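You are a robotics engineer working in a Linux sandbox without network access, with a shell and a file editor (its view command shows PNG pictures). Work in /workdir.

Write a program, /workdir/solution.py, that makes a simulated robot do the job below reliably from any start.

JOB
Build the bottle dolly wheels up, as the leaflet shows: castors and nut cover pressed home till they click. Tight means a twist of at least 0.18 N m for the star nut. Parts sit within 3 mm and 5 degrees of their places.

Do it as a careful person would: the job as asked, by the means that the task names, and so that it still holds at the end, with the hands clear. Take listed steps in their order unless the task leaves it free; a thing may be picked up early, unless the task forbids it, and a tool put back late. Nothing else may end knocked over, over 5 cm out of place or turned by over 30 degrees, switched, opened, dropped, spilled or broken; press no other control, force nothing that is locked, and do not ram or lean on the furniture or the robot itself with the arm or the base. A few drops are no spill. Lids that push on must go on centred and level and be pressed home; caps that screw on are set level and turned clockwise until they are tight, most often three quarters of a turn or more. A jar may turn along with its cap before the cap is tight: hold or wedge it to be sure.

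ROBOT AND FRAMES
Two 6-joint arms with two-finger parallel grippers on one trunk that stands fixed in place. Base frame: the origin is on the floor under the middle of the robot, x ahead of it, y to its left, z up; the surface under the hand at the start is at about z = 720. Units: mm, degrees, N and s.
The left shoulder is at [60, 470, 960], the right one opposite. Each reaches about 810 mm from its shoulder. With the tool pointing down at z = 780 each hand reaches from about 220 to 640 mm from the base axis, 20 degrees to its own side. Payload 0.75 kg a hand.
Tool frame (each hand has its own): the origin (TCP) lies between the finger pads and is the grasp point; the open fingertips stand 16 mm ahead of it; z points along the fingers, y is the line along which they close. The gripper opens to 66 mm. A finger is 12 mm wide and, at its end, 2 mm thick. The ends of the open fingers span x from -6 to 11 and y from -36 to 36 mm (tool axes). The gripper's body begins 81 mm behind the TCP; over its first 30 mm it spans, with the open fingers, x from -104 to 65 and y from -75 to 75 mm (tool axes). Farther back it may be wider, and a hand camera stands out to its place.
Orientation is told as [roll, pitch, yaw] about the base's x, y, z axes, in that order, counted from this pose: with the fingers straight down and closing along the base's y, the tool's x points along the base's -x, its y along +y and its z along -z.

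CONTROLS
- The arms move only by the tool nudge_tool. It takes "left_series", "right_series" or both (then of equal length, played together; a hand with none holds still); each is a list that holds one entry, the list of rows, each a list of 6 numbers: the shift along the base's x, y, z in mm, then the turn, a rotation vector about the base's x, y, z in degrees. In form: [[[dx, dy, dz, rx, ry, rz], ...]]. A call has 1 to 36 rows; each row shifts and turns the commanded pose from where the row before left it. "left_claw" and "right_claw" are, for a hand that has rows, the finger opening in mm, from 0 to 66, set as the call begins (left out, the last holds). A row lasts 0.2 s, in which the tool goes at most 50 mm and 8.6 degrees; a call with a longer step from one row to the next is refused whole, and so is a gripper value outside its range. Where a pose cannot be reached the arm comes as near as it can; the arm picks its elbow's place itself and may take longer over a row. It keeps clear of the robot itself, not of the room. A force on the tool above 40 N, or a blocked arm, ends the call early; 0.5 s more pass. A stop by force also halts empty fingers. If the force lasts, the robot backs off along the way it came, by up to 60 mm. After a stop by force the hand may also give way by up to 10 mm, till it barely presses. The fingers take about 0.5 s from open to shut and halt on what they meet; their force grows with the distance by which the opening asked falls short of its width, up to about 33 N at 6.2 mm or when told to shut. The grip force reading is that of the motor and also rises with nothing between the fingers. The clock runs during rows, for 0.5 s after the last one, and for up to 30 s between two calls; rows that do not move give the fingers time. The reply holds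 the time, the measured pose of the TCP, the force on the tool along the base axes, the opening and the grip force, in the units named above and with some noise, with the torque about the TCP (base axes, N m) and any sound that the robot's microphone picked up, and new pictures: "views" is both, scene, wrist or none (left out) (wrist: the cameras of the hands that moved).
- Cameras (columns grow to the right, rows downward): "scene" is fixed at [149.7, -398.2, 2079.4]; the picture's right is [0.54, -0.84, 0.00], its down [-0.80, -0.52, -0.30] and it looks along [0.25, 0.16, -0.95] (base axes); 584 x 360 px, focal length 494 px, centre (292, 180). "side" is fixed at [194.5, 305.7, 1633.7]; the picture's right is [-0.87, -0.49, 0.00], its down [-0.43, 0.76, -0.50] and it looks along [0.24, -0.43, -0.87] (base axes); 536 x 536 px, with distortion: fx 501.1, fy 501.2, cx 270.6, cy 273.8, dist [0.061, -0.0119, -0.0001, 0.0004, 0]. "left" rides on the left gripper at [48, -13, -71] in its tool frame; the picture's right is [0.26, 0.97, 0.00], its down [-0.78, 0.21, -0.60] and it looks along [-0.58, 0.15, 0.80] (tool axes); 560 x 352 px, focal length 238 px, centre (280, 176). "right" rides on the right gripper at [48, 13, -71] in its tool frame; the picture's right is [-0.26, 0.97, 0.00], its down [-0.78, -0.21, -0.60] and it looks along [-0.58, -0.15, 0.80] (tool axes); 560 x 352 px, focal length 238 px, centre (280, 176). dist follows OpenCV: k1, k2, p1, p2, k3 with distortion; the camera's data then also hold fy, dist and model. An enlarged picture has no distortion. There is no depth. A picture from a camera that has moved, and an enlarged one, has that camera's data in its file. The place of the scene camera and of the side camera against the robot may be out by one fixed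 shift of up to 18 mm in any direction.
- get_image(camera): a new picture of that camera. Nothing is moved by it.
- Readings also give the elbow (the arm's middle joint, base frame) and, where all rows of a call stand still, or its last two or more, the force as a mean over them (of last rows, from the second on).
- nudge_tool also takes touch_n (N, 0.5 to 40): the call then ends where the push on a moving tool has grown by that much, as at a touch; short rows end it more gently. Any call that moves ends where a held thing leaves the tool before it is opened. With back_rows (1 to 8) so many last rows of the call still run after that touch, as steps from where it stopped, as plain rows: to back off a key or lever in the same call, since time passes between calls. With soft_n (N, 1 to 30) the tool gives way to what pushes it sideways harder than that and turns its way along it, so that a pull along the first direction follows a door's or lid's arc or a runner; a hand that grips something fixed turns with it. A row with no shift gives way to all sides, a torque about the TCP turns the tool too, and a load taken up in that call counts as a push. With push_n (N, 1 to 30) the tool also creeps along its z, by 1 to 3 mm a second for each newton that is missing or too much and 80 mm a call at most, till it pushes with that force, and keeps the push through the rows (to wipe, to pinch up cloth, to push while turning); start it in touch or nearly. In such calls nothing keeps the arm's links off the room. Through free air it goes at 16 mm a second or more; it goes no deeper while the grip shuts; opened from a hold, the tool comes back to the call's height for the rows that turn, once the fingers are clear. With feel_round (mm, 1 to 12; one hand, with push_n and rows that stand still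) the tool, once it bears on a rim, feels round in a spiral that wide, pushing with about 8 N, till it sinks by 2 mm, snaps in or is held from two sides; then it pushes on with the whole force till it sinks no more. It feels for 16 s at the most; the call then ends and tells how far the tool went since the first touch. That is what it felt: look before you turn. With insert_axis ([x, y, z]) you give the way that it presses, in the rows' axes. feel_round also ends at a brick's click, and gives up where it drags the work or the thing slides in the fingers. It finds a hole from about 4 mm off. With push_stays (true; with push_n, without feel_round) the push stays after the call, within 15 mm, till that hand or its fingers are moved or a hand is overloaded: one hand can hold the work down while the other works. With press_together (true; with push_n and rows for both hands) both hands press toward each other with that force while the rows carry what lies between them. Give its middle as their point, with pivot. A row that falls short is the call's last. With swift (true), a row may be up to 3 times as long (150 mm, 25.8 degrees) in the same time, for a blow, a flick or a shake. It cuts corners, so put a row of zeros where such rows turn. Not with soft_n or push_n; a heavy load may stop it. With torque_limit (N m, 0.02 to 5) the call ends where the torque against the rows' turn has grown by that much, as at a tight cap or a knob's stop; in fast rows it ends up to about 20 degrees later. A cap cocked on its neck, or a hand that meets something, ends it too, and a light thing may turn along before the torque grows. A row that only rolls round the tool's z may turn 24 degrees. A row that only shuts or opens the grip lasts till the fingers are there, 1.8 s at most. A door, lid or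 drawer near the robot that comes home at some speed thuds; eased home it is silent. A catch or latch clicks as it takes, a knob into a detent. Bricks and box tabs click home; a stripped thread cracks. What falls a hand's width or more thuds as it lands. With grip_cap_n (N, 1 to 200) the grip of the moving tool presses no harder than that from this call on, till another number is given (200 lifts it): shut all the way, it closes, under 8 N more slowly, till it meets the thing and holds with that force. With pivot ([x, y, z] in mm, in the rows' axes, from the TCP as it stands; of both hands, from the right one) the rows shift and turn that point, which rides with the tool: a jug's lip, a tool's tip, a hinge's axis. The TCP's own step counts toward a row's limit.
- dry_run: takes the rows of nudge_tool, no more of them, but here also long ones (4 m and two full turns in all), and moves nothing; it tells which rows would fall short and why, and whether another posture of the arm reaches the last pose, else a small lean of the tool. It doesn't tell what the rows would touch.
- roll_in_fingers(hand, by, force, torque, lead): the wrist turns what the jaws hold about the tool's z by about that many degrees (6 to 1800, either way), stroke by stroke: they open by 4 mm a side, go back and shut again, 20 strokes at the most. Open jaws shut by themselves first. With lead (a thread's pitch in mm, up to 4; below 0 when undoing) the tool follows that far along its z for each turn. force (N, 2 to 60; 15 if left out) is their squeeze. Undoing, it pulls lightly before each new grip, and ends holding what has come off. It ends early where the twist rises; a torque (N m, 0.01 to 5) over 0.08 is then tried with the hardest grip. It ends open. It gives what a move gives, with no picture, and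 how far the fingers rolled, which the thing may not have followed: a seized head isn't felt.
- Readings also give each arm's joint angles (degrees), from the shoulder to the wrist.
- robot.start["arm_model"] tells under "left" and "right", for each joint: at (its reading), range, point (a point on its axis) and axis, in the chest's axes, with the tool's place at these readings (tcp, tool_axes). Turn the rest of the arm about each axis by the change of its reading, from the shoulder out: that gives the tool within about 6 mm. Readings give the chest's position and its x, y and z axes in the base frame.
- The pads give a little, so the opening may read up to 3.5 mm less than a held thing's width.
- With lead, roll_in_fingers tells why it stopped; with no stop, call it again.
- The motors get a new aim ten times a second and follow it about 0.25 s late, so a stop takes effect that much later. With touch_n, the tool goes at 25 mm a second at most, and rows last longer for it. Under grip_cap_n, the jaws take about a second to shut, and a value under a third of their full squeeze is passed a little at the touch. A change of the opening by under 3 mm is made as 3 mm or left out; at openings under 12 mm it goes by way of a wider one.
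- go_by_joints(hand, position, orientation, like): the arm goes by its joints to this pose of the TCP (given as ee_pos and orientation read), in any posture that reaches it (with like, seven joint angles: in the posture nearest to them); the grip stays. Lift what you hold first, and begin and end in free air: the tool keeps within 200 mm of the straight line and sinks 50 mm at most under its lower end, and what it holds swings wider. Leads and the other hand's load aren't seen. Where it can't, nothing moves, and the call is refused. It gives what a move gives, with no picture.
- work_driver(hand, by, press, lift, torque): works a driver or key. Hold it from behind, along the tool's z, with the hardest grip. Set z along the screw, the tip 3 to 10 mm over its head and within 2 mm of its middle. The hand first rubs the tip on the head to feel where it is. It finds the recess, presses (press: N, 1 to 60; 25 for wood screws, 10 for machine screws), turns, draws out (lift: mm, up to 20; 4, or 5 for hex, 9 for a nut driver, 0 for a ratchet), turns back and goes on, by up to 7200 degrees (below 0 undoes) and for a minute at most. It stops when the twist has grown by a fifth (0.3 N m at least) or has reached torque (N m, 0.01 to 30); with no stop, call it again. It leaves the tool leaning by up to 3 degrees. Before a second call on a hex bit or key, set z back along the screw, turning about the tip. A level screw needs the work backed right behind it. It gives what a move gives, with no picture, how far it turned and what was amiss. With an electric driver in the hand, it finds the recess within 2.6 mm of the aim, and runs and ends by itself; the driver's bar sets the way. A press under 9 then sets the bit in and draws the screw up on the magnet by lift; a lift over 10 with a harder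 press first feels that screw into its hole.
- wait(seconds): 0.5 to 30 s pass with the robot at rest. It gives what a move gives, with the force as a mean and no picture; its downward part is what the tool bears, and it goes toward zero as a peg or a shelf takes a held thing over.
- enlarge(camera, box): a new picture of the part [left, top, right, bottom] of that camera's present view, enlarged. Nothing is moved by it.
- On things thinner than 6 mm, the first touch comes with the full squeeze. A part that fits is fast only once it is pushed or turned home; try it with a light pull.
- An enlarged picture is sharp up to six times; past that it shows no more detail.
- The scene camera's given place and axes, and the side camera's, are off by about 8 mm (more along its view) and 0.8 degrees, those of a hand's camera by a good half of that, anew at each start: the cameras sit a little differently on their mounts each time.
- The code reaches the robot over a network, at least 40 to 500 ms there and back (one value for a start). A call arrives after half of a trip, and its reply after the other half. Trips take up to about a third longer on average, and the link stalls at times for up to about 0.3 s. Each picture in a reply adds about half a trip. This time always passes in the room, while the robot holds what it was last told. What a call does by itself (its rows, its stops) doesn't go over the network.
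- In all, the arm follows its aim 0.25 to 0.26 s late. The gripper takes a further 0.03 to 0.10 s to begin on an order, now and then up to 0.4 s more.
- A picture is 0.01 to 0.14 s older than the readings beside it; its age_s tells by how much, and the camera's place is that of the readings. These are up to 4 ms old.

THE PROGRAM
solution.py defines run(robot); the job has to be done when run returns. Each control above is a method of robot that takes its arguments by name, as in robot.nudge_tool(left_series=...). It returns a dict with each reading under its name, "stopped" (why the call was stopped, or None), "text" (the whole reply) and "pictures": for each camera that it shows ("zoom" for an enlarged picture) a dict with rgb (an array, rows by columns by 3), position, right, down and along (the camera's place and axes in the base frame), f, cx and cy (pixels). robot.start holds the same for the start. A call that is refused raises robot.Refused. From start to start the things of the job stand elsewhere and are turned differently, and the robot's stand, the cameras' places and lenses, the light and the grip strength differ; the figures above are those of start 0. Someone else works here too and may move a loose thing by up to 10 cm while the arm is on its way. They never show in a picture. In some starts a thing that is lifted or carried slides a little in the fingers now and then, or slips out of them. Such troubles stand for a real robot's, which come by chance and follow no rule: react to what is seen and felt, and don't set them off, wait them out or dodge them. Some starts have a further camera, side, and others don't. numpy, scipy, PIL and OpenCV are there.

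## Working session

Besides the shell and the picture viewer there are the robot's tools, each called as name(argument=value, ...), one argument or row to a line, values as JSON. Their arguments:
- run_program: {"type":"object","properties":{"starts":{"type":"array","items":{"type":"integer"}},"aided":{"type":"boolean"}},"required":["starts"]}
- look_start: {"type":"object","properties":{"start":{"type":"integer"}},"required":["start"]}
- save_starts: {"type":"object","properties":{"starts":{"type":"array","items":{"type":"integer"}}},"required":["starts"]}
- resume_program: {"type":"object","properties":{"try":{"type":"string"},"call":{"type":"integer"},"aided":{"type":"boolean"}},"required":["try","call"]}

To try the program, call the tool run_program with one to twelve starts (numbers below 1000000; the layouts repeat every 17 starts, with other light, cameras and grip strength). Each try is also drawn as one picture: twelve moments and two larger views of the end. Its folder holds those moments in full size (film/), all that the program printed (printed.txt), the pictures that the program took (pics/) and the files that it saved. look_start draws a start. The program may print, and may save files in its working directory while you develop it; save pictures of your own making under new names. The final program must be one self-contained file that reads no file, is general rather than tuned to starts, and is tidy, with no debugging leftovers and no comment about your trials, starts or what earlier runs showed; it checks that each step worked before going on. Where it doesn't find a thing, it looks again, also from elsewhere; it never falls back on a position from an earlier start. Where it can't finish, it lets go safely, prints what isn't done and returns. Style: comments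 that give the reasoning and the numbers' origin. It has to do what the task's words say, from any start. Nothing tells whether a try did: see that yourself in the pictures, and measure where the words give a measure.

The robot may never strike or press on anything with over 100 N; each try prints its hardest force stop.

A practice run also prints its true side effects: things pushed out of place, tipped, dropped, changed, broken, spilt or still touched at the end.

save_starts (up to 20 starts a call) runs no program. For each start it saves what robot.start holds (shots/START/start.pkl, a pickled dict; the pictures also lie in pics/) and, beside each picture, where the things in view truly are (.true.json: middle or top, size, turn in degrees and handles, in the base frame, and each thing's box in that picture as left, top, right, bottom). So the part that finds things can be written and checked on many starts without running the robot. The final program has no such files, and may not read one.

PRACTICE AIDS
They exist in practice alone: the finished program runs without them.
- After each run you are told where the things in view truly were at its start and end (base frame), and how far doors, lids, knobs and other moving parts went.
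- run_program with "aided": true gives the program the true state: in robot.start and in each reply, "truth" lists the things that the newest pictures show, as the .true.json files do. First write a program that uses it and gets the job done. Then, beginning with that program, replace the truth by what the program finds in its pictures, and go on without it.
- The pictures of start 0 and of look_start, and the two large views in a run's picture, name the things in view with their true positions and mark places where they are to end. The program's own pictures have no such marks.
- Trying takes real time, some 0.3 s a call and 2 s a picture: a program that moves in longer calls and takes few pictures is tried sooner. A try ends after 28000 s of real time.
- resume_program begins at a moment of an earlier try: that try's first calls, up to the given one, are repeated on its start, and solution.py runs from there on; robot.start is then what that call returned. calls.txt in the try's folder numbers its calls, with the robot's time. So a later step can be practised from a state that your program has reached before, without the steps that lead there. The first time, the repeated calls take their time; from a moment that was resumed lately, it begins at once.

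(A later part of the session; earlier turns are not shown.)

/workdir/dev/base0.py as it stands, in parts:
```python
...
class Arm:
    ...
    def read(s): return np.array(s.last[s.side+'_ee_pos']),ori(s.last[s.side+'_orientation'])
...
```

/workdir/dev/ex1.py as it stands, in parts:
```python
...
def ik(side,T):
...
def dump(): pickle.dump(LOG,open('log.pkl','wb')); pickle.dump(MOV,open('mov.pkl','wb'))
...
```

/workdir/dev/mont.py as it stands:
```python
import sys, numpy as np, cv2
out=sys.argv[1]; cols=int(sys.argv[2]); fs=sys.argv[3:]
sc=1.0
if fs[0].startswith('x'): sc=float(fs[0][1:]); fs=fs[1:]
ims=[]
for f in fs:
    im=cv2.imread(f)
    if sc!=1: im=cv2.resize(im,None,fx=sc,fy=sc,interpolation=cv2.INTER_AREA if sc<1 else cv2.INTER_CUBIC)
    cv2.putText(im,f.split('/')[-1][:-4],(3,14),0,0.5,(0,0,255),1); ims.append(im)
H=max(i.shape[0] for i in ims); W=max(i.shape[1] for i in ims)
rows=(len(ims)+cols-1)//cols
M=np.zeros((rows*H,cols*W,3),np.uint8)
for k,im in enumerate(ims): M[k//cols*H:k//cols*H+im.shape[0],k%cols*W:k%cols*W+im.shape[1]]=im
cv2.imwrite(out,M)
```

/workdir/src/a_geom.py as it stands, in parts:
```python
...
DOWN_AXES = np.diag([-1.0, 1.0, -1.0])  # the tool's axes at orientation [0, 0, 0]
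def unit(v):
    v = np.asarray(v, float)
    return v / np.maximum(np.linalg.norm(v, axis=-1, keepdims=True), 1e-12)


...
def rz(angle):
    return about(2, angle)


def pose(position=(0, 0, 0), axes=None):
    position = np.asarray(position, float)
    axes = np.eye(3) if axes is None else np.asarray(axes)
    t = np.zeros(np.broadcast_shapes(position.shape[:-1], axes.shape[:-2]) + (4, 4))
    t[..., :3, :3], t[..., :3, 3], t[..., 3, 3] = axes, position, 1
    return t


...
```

```bash
cd /workdir; cat runs/009_start7/out.txt; python - <<'E'
exec(open('src/a_geom.py').read()); exec(open('dev/ex1.py').read())
print(ik('right',pose([400,-200,900],rz(30)@DOWN_AXES)))
E
```

```text
go 1.2 [38.3, 20.7, 0.0, 94.5, -0.1, 66.6, 9.0] [395.1, -205.7, 892.6] [-0.4, 1.7, 29.3] [-4.3, -3.5, -0.5]
wait 2.3 [38.3, 20.7, 0.0, 94.4, -0.1, 66.4, 8.8] [396.2, -205.0, 892.2] [-0.4, 1.5, 29.5] [-2.9, -2.7, 0.5]
wait 3.4 [38.3, 20.8, 0.0, 94.4, -0.1, 66.4, 8.8] [396.3, -204.9, 892.3] [-0.4, 1.5, 29.5] [-2.9, -2.4, 0.4]
wait 4.4 [38.3, 20.8, 0.0, 94.3, -0.1, 66.4, 8.8] [396.4, -204.7, 892.4] [-0.4, 1.5, 29.5] [-2.2, -1.7, 0.1]
wait 5.5 [38.3, 20.8, 0.0, 94.3, -0.1, 66.4, 8.8] [396.5, -204.6, 892.4] [-0.4, 1.4, 29.5] [-2.2, -1.9, 0.2]
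wait 6.5 [38.3, 20.8, 0.0, 94.3, -0.1, 66.4, 8.8] [396.6, -204.5, 892.5] [-0.4, 1.4, 29.5] [-1.9, -1.4, 0.0]
zero 7.3 [38.3, 20.8, 0.0, 94.3, -0.1, 66.4, 8.8] [396.7, -204.4, 892.7] [-0.3, 1.4, 29.5] [-2.3, -2.3, -0.1]
zero 8.1 [38.3, 20.8, 0.0, 94.3, -0.1, 66.4, 8.8] [396.7, -204.3, 892.7] [-0.3, 1.4, 29.5] [-1.8, -1.3, 0.2]
zero 8.9 [38.4, 20.8, 0.0, 94.2, -0.1, 66.4, 8.8] [396.8, -204.3, 892.8] [-0.3, 1.4, 29.5] [-2.8, -2.5, -0.2]
zero 9.6 [38.4, 20.8, 0.0, 94.2, -0.1, 66.4, 8.8] [396.8, -204.2, 892.8] [-0.3, 1.4, 29.5] [-1.7, -1.8, 0.7]
zero 10.4 [38.4, 20.8, 0.0, 94.2, -0.1, 66.4, 8.8] [396.9, -204.1, 892.8] [-0.3, 1.4, 29.5] [-1.6, -1.5, 0.4]
zero 11.2 [38.4, 20.8, 0.0, 94.2, -0.1, 66.4, 8.8] [396.9, -204.1, 892.8] [-0.3, 1.4, 29.5] [-1.5, -1.4, 0.5]
tiny 11.9 [38.4, 20.8, 0.0, 94.2, -0.1, 66.4, 8.8] [396.9, -204.0, 892.8] [-0.3, 1.3, 29.6] [-2.6, -1.8, -0.7]
tiny 12.7 [38.4, 20.8, 0.0, 94.2, -0.1, 66.4, 8.8] [397.0, -204.0, 892.9] [-0.3, 1.3, 29.6] [-2.6, -1.5, 0.2]
tiny 13.5 [38.4, 20.8, 0.0, 94.2, -0.1, 66.4, 8.8] [397.0, -203.9, 892.9] [-0.3, 1.3, 29.6] [-0.5, -0.7, 0.4]
tiny 14.2 [38.4, 20.8, 0.0, 94.2, -0.1, 66.4, 8.8] [397.1, -203.9, 892.9] [-0.3, 1.3, 29.6] [-1.2, -0.9, -0.6]
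tiny 15.0 [38.4, 20.8, 0.0, 94.2, -0.1, 66.4, 8.8] [396.9, -203.6, 892.8] [-0.3, 1.3, 29.6] [-1.7, -0.5, 0.7]
tiny 15.8 [38.4, 20.8, 0.0, 94.1, -0.1, 66.4, 8.8] [396.9, -203.6, 892.8] [-0.3, 1.3, 29.6] [-2.4, -0.9, -0.4]
tiny 16.6 [38.4, 20.8, 0.0, 94.1, -0.1, 66.4, 8.8] [396.9, -203.5, 892.8] [-0.3, 1.3, 29.6] [-1.0, -1.0, 0.2]
tiny 17.3 [38.4, 20.8, 0.0, 94.1, -0.1, 66.4, 8.8] [397.0, -203.5, 892.8] [-0.3, 1.3, 29.6] [-1.8, -2.4, 0.5]
wait 18.4 [38.4, 20.9, 0.0, 94.1, -0.1, 66.4, 8.8] [397.0, -203.4, 892.8] [-0.3, 1.3, 29.6] [-1.0, -1.0, -0.1]
wait 19.5 [38.4, 20.9, 0.0, 94.1, -0.1, 66.4, 8.8] [397.0, -203.4, 892.8] [-0.3, 1.3, 29.6] [-1.1, -1.5, 0.4]
wait 20.5 [38.4, 20.9, 0.0, 94.1, -0.1, 66.4, 8.8] [397.0, -203.4, 892.8] [-0.3, 1.3, 29.6] [-0.5, -1.5, 0.6]
wait 21.6 [38.4, 20.9, 0.0, 94.1, -0.1, 66.4, 8.8] [397.1, -203.3, 892.8] [-0.3, 1.3, 29.6] [-0.5, -0.5, 0.7]
tiny+still 23.4 [38.4, 20.9, 0.0, 94.1, -0.1, 66.4, 8.8] [397.2, -203.2, 892.8] [-0.3, 1.3, 29.6] [-1.3, -2.3, 0.3]
tiny+still 25.1 [38.4, 20.9, 0.0, 94.1, -0.1, 66.4, 8.8] [397.2, -203.1, 892.7] [-0.3, 1.3, 29.6] [-1.0, -1.4, 0.0]
tiny+still 26.9 [38.4, 20.9, 0.0, 94.1, -0.1, 66.4, 8.8] [397.2, -203.1, 892.7] [-0.3, 1.2, 29.6] [-0.4, -0.4, 1.0]
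tiny+still 28.7 [38.4, 20.9, 0.0, 94.1, -0.1, 66.4, 8.8] [397.4, -203.2, 892.8] [-0.3, 1.2, 29.6] [-1.3, 0.1, 0.8]
tiny+still 30.4 [38.4, 20.9, 0.0, 94.0, -0.1, 66.3, 8.8] [397.4, -203.2, 892.8] [-0.3, 1.2, 29.6] [-0.5, -0.2, 0.0]
tiny+still 32.2 [38.4, 20.9, 0.0, 94.0, -0.1, 66.3, 8.8] [397.5, -203.1, 892.8] [-0.3, 1.2, 29.7] [-1.1, -0.5, 0.6]
tiny+still 34.0 [38.4, 20.9, 0.0, 94.0, -0.1, 66.3, 8.7] [397.5, -203.1, 892.7] [-0.3, 1.2, 29.7] [-1.3, -0.5, 0.9]
tiny+still 35.7 [38.4, 21.0, 0.0, 94.0, -0.1, 66.3, 8.7] [397.5, -203.0, 892.7] [-0.3, 1.2, 29.7] [-0.4, 0.1, -0.3]
x0.5 36.5 [38.4, 21.0, 0.0, 94.0, -0.1, 66.3, 8.7] [397.5, -203.0, 892.6] [-0.3, 1.2, 29.7] [-1.7, 0.3, 0.8]
x0.5 37.3 [38.4, 21.0, 0.0, 94.0, -0.1, 66.3, 8.7] [397.5, -203.0, 892.6] [-0.3, 1.2, 29.7] [-3.0, -2.1, -0.6]
x0.5 38.1 [38.4, 21.0, 0.0, 94.0, -0.1, 66.3, 8.7] [397.6, -203.0, 892.7] [-0.3, 1.2, 29.7] [-2.2, -1.6, 0.0]
x0.5 38.9 [38.4, 21.0, 0.0, 94.0, -0.1, 66.3, 8.7] [397.7, -202.9, 892.7] [-0.3, 1.2, 29.7] [-3.3, -2.4, 1.1]
x0.5 39.6 [38.4, 21.1, 0.0, 94.0, -0.1, 66.4, 8.7] [397.4, -203.2, 891.8] [-0.3, 1.4, 29.7] [-4.8, -3.0, -0.2]
x0.5 40.4 [38.4, 21.1, 0.0, 93.9, -0.1, 66.5, 8.6] [397.7, -203.0, 892.0] [-0.3, 1.4, 29.8] [-5.3, -3.9, -0.5]
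x0.5 41.2 [38.4, 21.1, 0.0, 93.8, -0.1, 66.5, 8.6] [397.8, -202.9, 892.1] [-0.3, 1.4, 29.8] [-5.1, -3.2, -0.3]
x0.5 41.9 [38.4, 21.2, 0.0, 93.7, -0.1, 66.6, 8.5] [398.1, -202.7, 892.2] [-0.3, 1.4, 29.9] [-4.4, -3.3, -0.4]
x0.5+still 43.5 [38.4, 21.2, 0.0, 93.6, -0.1, 66.6, 8.5] [398.4, -202.5, 892.3] [-0.3, 1.4, 29.9] [-4.4, -3.5, -0.1]
x0.5+still 45.1 [38.4, 21.3, 0.0, 93.6, -0.1, 66.6, 8.5] [398.6, -202.5, 891.8] [-0.3, 1.4, 29.9] [-3.9, -2.7, -0.4]
x0.5+still 46.6 [38.3, 21.4, 0.0, 93.5, -0.1, 66.6, 8.4] [399.0, -202.3, 892.0] [-0.3, 1.4, 29.9] [-5.1, -3.6, -0.3]
x0.5+still 48.2 [38.3, 21.6, 0.0, 93.2, -0.1, 66.8, 8.3] [400.2, -202.2, 892.1] [-0.3, 1.4, 30.0] [-4.5, -2.5, 0.8]
x0.5+still 49.8 [38.2, 21.6, 0.0, 93.1, -0.1, 66.8, 8.3] [400.5, -202.1, 892.3] [-0.3, 1.4, 30.0] [-5.0, -2.9, 0.5]
x0.5+still 51.4 [38.2, 21.7, 0.0, 92.9, -0.1, 66.9, 8.3] [401.1, -201.7, 892.3] [-0.3, 1.4, 30.0] [-5.0, -3.0, 0.0]
x0.5+still 52.9 [38.2, 21.7, 0.0, 92.9, -0.1, 66.9, 8.3] [401.3, -201.6, 892.4] [-0.3, 1.4, 30.0] [-4.2, -3.3, 0.3]
x0.5+still 54.5 [38.2, 21.8, 0.0, 92.7, -0.1, 67.0, 8.2] [401.7, -201.7, 892.5] [-0.3, 1.4, 30.0] [-4.5, -2.6, -1.0]
go 55.3 [38.2, 21.8, 0.0, 93.4, -0.1, 66.5, 8.3] [400.0, -202.8, 889.2] [-0.3, 1.6, 29.9] [4.3, 2.9, 0.9]
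go 56.1 [38.2, 21.8, 0.0, 93.4, -0.1, 66.5, 8.3] [399.7, -203.0, 889.0] [-0.3, 1.6, 29.9] [3.9, 2.8, 0.1]
go 56.8 [38.2, 21.8, 0.0, 93.5, -0.1, 66.5, 8.3] [399.5, -203.0, 889.0] [-0.3, 1.6, 29.9] [3.7, 3.7, 0.6]
go 57.6 [38.2, 21.8, 0.0, 93.5, -0.1, 66.5, 8.4] [399.5, -203.0, 888.9] [-0.3, 1.6, 29.9] [3.3, 2.5, -1.0]
go 58.4 [38.2, 21.7, 0.0, 93.5, -0.1, 66.4, 8.4] [399.4, -202.9, 888.8] [-0.3, 1.6, 29.9] [3.6, 2.3, -0.1]
updown 60.5 [38.2, 20.7, 0.0, 93.5, -0.1, 66.5, 8.4] [400.4, -202.2, 897.0] [-0.2, 0.6, 29.9] [1.6, 0.5, 2.0]
  wait 61.6 [38.3, 20.7, 0.0, 93.5, -0.1, 66.5, 8.4] [400.3, -202.2, 896.7] [-0.2, 0.6, 29.9] [0.4, -0.1, 1.5]
updown 63.7 [38.3, 20.6, 0.0, 93.5, -0.1, 66.5, 8.4] [400.1, -202.1, 897.3] [-0.2, 0.6, 29.9] [1.2, 0.0, 1.5]
  wait 64.8 [38.3, 20.6, 0.0, 93.6, -0.1, 66.5, 8.4] [399.9, -202.2, 897.0] [-0.2, 0.6, 29.9] [0.9, 0.2, 1.6]
updown 66.9 [38.3, 20.8, 0.0, 93.4, -0.1, 66.5, 8.4] [400.4, -201.7, 897.0] [-0.2, 0.6, 29.9] [0.7, -0.2, 0.9]
  wait 68.1 [38.3, 20.8, 0.0, 93.4, -0.1, 66.5, 8.4] [400.3, -201.7, 896.7] [-0.2, 0.6, 29.9] [0.7, -0.3, 2.3]
updown 70.2 [38.3, 20.7, 0.0, 93.6, -0.1, 66.4, 8.5] [399.9, -201.8, 896.1] [-0.2, 0.6, 29.9] [1.6, 0.7, 2.6]
  wait 71.3 [38.3, 20.8, 0.0, 93.6, -0.1, 66.4, 8.5] [399.7, -201.9, 895.8] [-0.2, 0.7, 29.9] [-0.5, -0.7, 0.8]
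updown 73.5 [38.3, 20.7, 0.0, 93.5, -0.1, 66.5, 8.5] [400.1, -201.8, 897.1] [-0.2, 0.6, 29.9] [0.6, -0.2, 1.5]
  wait 74.5 [38.3, 20.7, 0.0, 93.5, -0.1, 66.5, 8.5] [400.0, -201.8, 896.8] [-0.2, 0.6, 29.9] [0.6, 0.7, 1.7]
updown 76.6 [38.3, 20.7, 0.0, 93.5, -0.1, 66.5, 8.5] [399.8, -201.4, 897.2] [-0.2, 0.6, 29.9] [0.4, 0.2, 1.7]
  wait 77.7 [38.3, 20.7, 0.0, 93.5, -0.1, 66.4, 8.5] [399.7, -201.5, 896.9] [-0.2, 0.6, 29.9] [0.6, 1.1, 1.4]
[38.45370922 20.16684981 93.66632204  0.         66.16682815  8.45370922]
```

```bash
cd /workdir
cat src/a_geom.py dev/ex1.py > solution.py; cat >> solution.py <<'E'
def run(robot):
    out=[]
    robot.go_by_joints(hand='left',position=[250,620,1000],orientation=[0,0,0])
    p=robot.start['pictures']['side']; v=unit(p['along']); c=np.array(p['position'])+v*600
    z=unit([-v[1],v[0],0]); z*=np.sign(z[0])
    for k,(claw,R) in enumerate([(66,np.c_[v,np.cross(z,v),z]),(30,np.c_[v,np.cross(z,v),z]),(30,np.c_[np.cross(v,z),v,z]),(30,np.c_[np.cross(-v,z),-v,z])]):
        e=Rotation.from_matrix(R@DOWN_AXES).as_euler('xyz',degrees=True)
        robot.go_by_joints(hand='right',position=list(c+z*60),orientation=list(e))
        r=robot.nudge_tool(right_series=[[[0]*6]*4],right_claw=claw)
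        a=robot.enlarge(camera='side',box=[160,164,380,384]); b=robot.get_image(camera='right')
        out.append((r,a['pictures']['zoom'],b['pictures']['right']))
    robot.go_by_joints(hand='right',position=[450,-50,1000],orientation=[0,0,0])
    for claw in (66,45,30,13,0):
        r=robot.nudge_tool(right_series=[[[0]*6]*4],right_claw=claw,views='wrist')
        out.append((r,None,r['pictures']['right']))
    pickle.dump(out,open('out.pkl','wb'))
E
```

```text
(no output)
```

run_program(
  starts=[0],
  aided=true,
)

```text
start 0: the program crashed; ended at 22 s after 18 calls; force stops 0; side effects: none; picture: runs/010_start0/film.png
truly, at the start (base frame, mm): dolly hub middle [528.0, -112.0, 745.0], turned -108.0 degrees; dolly arm middle [408.0, 231.0, 736.0], turned -97.0 degrees; dolly arm middle [464.0, 225.0, 736.0], turned -97.0 degrees; dolly arm middle [520.0, 218.0, 736.0], turned -97.0 degrees; dolly arm middle [575.0, 212.0, 736.0], turned -97.0 degrees; dolly arm middle [631.0, 205.0, 736.0], turned -97.0 degrees; clamp plate middle [430.0, -355.0, 731.0], turned -90.0 degrees; star nut middle [395.0, -455.0, 734.0], turned -90.0 degrees; nut cover middle [465.0, -455.0, 729.0], turned -90.0 degrees; castor middle [543.0, -333.0, 755.0], turned 0.0 degrees; castor middle [530.0, -545.0, 734.0], turned -107.0 degrees; castor middle [543.0, -457.0, 755.0], turned 0.0 degrees; castor middle [693.0, -314.0, 734.0], turned -131.0 degrees; castor middle [640.0, -463.0, 755.0], turned 155.0 degrees; first castor wheel middle [550.0, -333.0, 778.0], turned to -0.0 degrees (shut 0.0, open 360.0); third castor wheel middle [550.0, -457.0, 778.0], turned to 0.0 degrees (shut 0.0, open 360.0)
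truly, at the end (base frame, mm): dolly hub middle [528.0, -112.0, 745.0], turned -108.0 degrees; dolly arm middle [408.0, 231.0, 736.0], turned -97.0 degrees; dolly arm middle [464.0, 225.0, 736.0], turned -97.0 degrees; dolly arm middle [520.0, 218.0, 736.0], turned -97.0 degrees; dolly arm middle [575.0, 212.0, 736.0], turned -97.0 degrees; dolly arm middle [631.0, 205.0, 736.0], turned -97.0 degrees; clamp plate middle [430.0, -355.0, 731.0], turned -90.0 degrees; star nut middle [395.0, -455.0, 734.0], turned -90.0 degrees; nut cover middle [465.0, -455.0, 729.0], turned -90.0 degrees; castor middle [543.0, -333.0, 755.0], turned 0.0 degrees; castor middle [530.0, -545.0, 734.0], turned -107.0 degrees; castor middle [543.0, -457.0, 755.0], turned 0.0 degrees; castor middle [693.0, -314.0, 734.0], turned -131.0 degrees; castor middle [640.0, -463.0, 755.0], turned 155.0 degrees; dolly arm tray middle [520.0, 220.0, 726.0], turned -97.0 degrees
truly, parts that move: first castor wheel turns from 0 (shut) to 360 (open) degrees: -0 at the start, -0 to -0 on the way, -0 at the end; third castor wheel turns from 0 (shut) to 360 (open) degrees: 0 at the start, 0 to 0 on the way, 0 at the end
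Traceback (most recent call last):
  File "solution.py", line 186, in run
    robot.go_by_joints(hand='right',position=[450,-50,1000],orientation=[0,0,0])
    ~~~~~~~~~~~~~~~~~~^^^^^^^^^^^^^^^^^^^^^^^^^^^^^^^^^^^^^^^^^^^^^^^^^^^^^^^^^^
Refused: it found no way there; nothing moved
```

```bash
cd /workdir; ls runs/010_start0/pics | grep png; cat runs/010_start0/calls.txt | cut -c1-200 | head -20; python dev/mont.py view/a.png 4 x0.75 $(ls runs/010_start0/pics/*zoom*.png) $(ls runs/010_start0/pics/*right*.png | tail -4)
```

```text
000_left.png
000_right.png
000_scene.png
000_side.png
005_zoom.png
006_right.png
010_zoom.png
011_right.png
014_zoom.png
015_right.png
019_zoom.png
021_right.png
1 2.8 s go_by_joints
2 5.9 s go_by_joints
3 7.4 s nudge_tool
4 7.7 s enlarge
5 8.0 s get_image
6 9.1 s go_by_joints
7 10.9 s nudge_tool
8 11.2 s enlarge
9 11.6 s get_image
10 13.8 s go_by_joints
11 15.4 s nudge_tool
12 15.7 s enlarge
13 16.1 s get_image
14 19.5 s go_by_joints
15 21.0 s nudge_tool
16 21.3 s enlarge
17 21.7 s get_image
```

View /workdir/view/a.png

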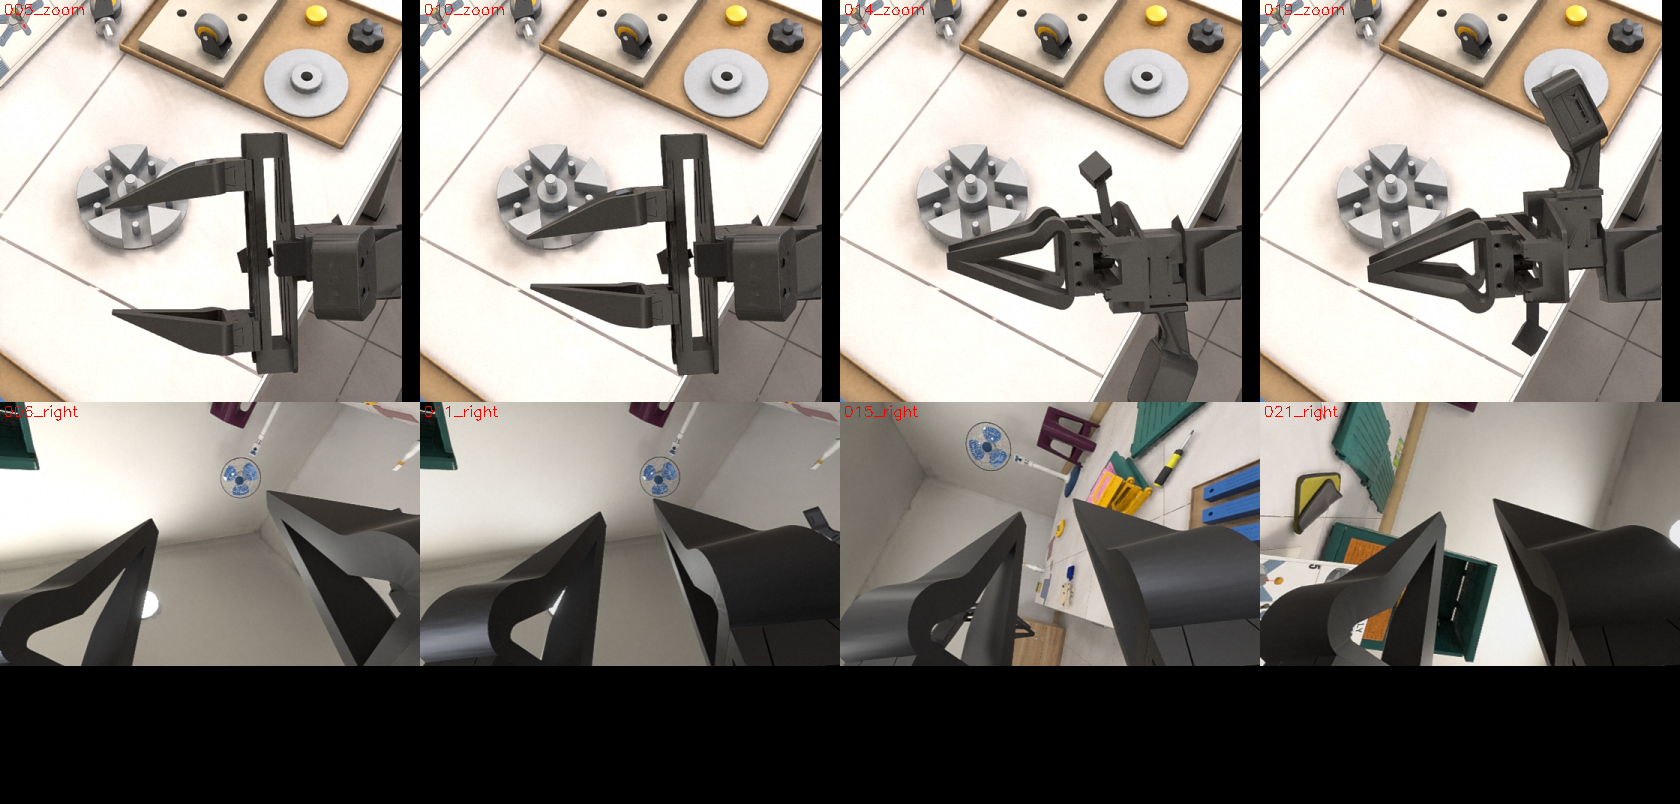

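```bash
cd /workdir; python - <<'E'
import cv2,numpy as np
ims=[]
for n,c,a in (('010',(140,350),-2.5),('019',(143,362),8)):
    im=cv2.imread(f'runs/010_start0/pics/{n}_zoom.png'); k=4/2.035
    M=cv2.getRotationMatrix2D(c,-a,k); M[:,2]+=np.array([40,500])-c
    o=cv2.warpAffine(im,M,(820,940),flags=cv2.INTER_CUBIC); o=(255*(o/255.)**0.6).astype(np.uint8)
    for z in range(0,200,10): cv2.line(o,(40+z*4,0),(40+z*4,940),(0,0,255) if z%50==0 else (255,180,0),1); cv2.putText(o,str(16-z),(30+z*4,12),0,0.4,(0,0,255),1)
    for y in range(-120,120,10): cv2.line(o,(0,500+y*4),(820,500+y*4),(0,0,255) if y%50==0 else (255,180,0),1); cv2.putText(o,str(y),(0,500+y*4),0,0.4,(0,0,255),1)
    ims.append(o)
cv2.imwrite('view/a.png',np.hstack(ims))
E
```

```text
(no output)
```

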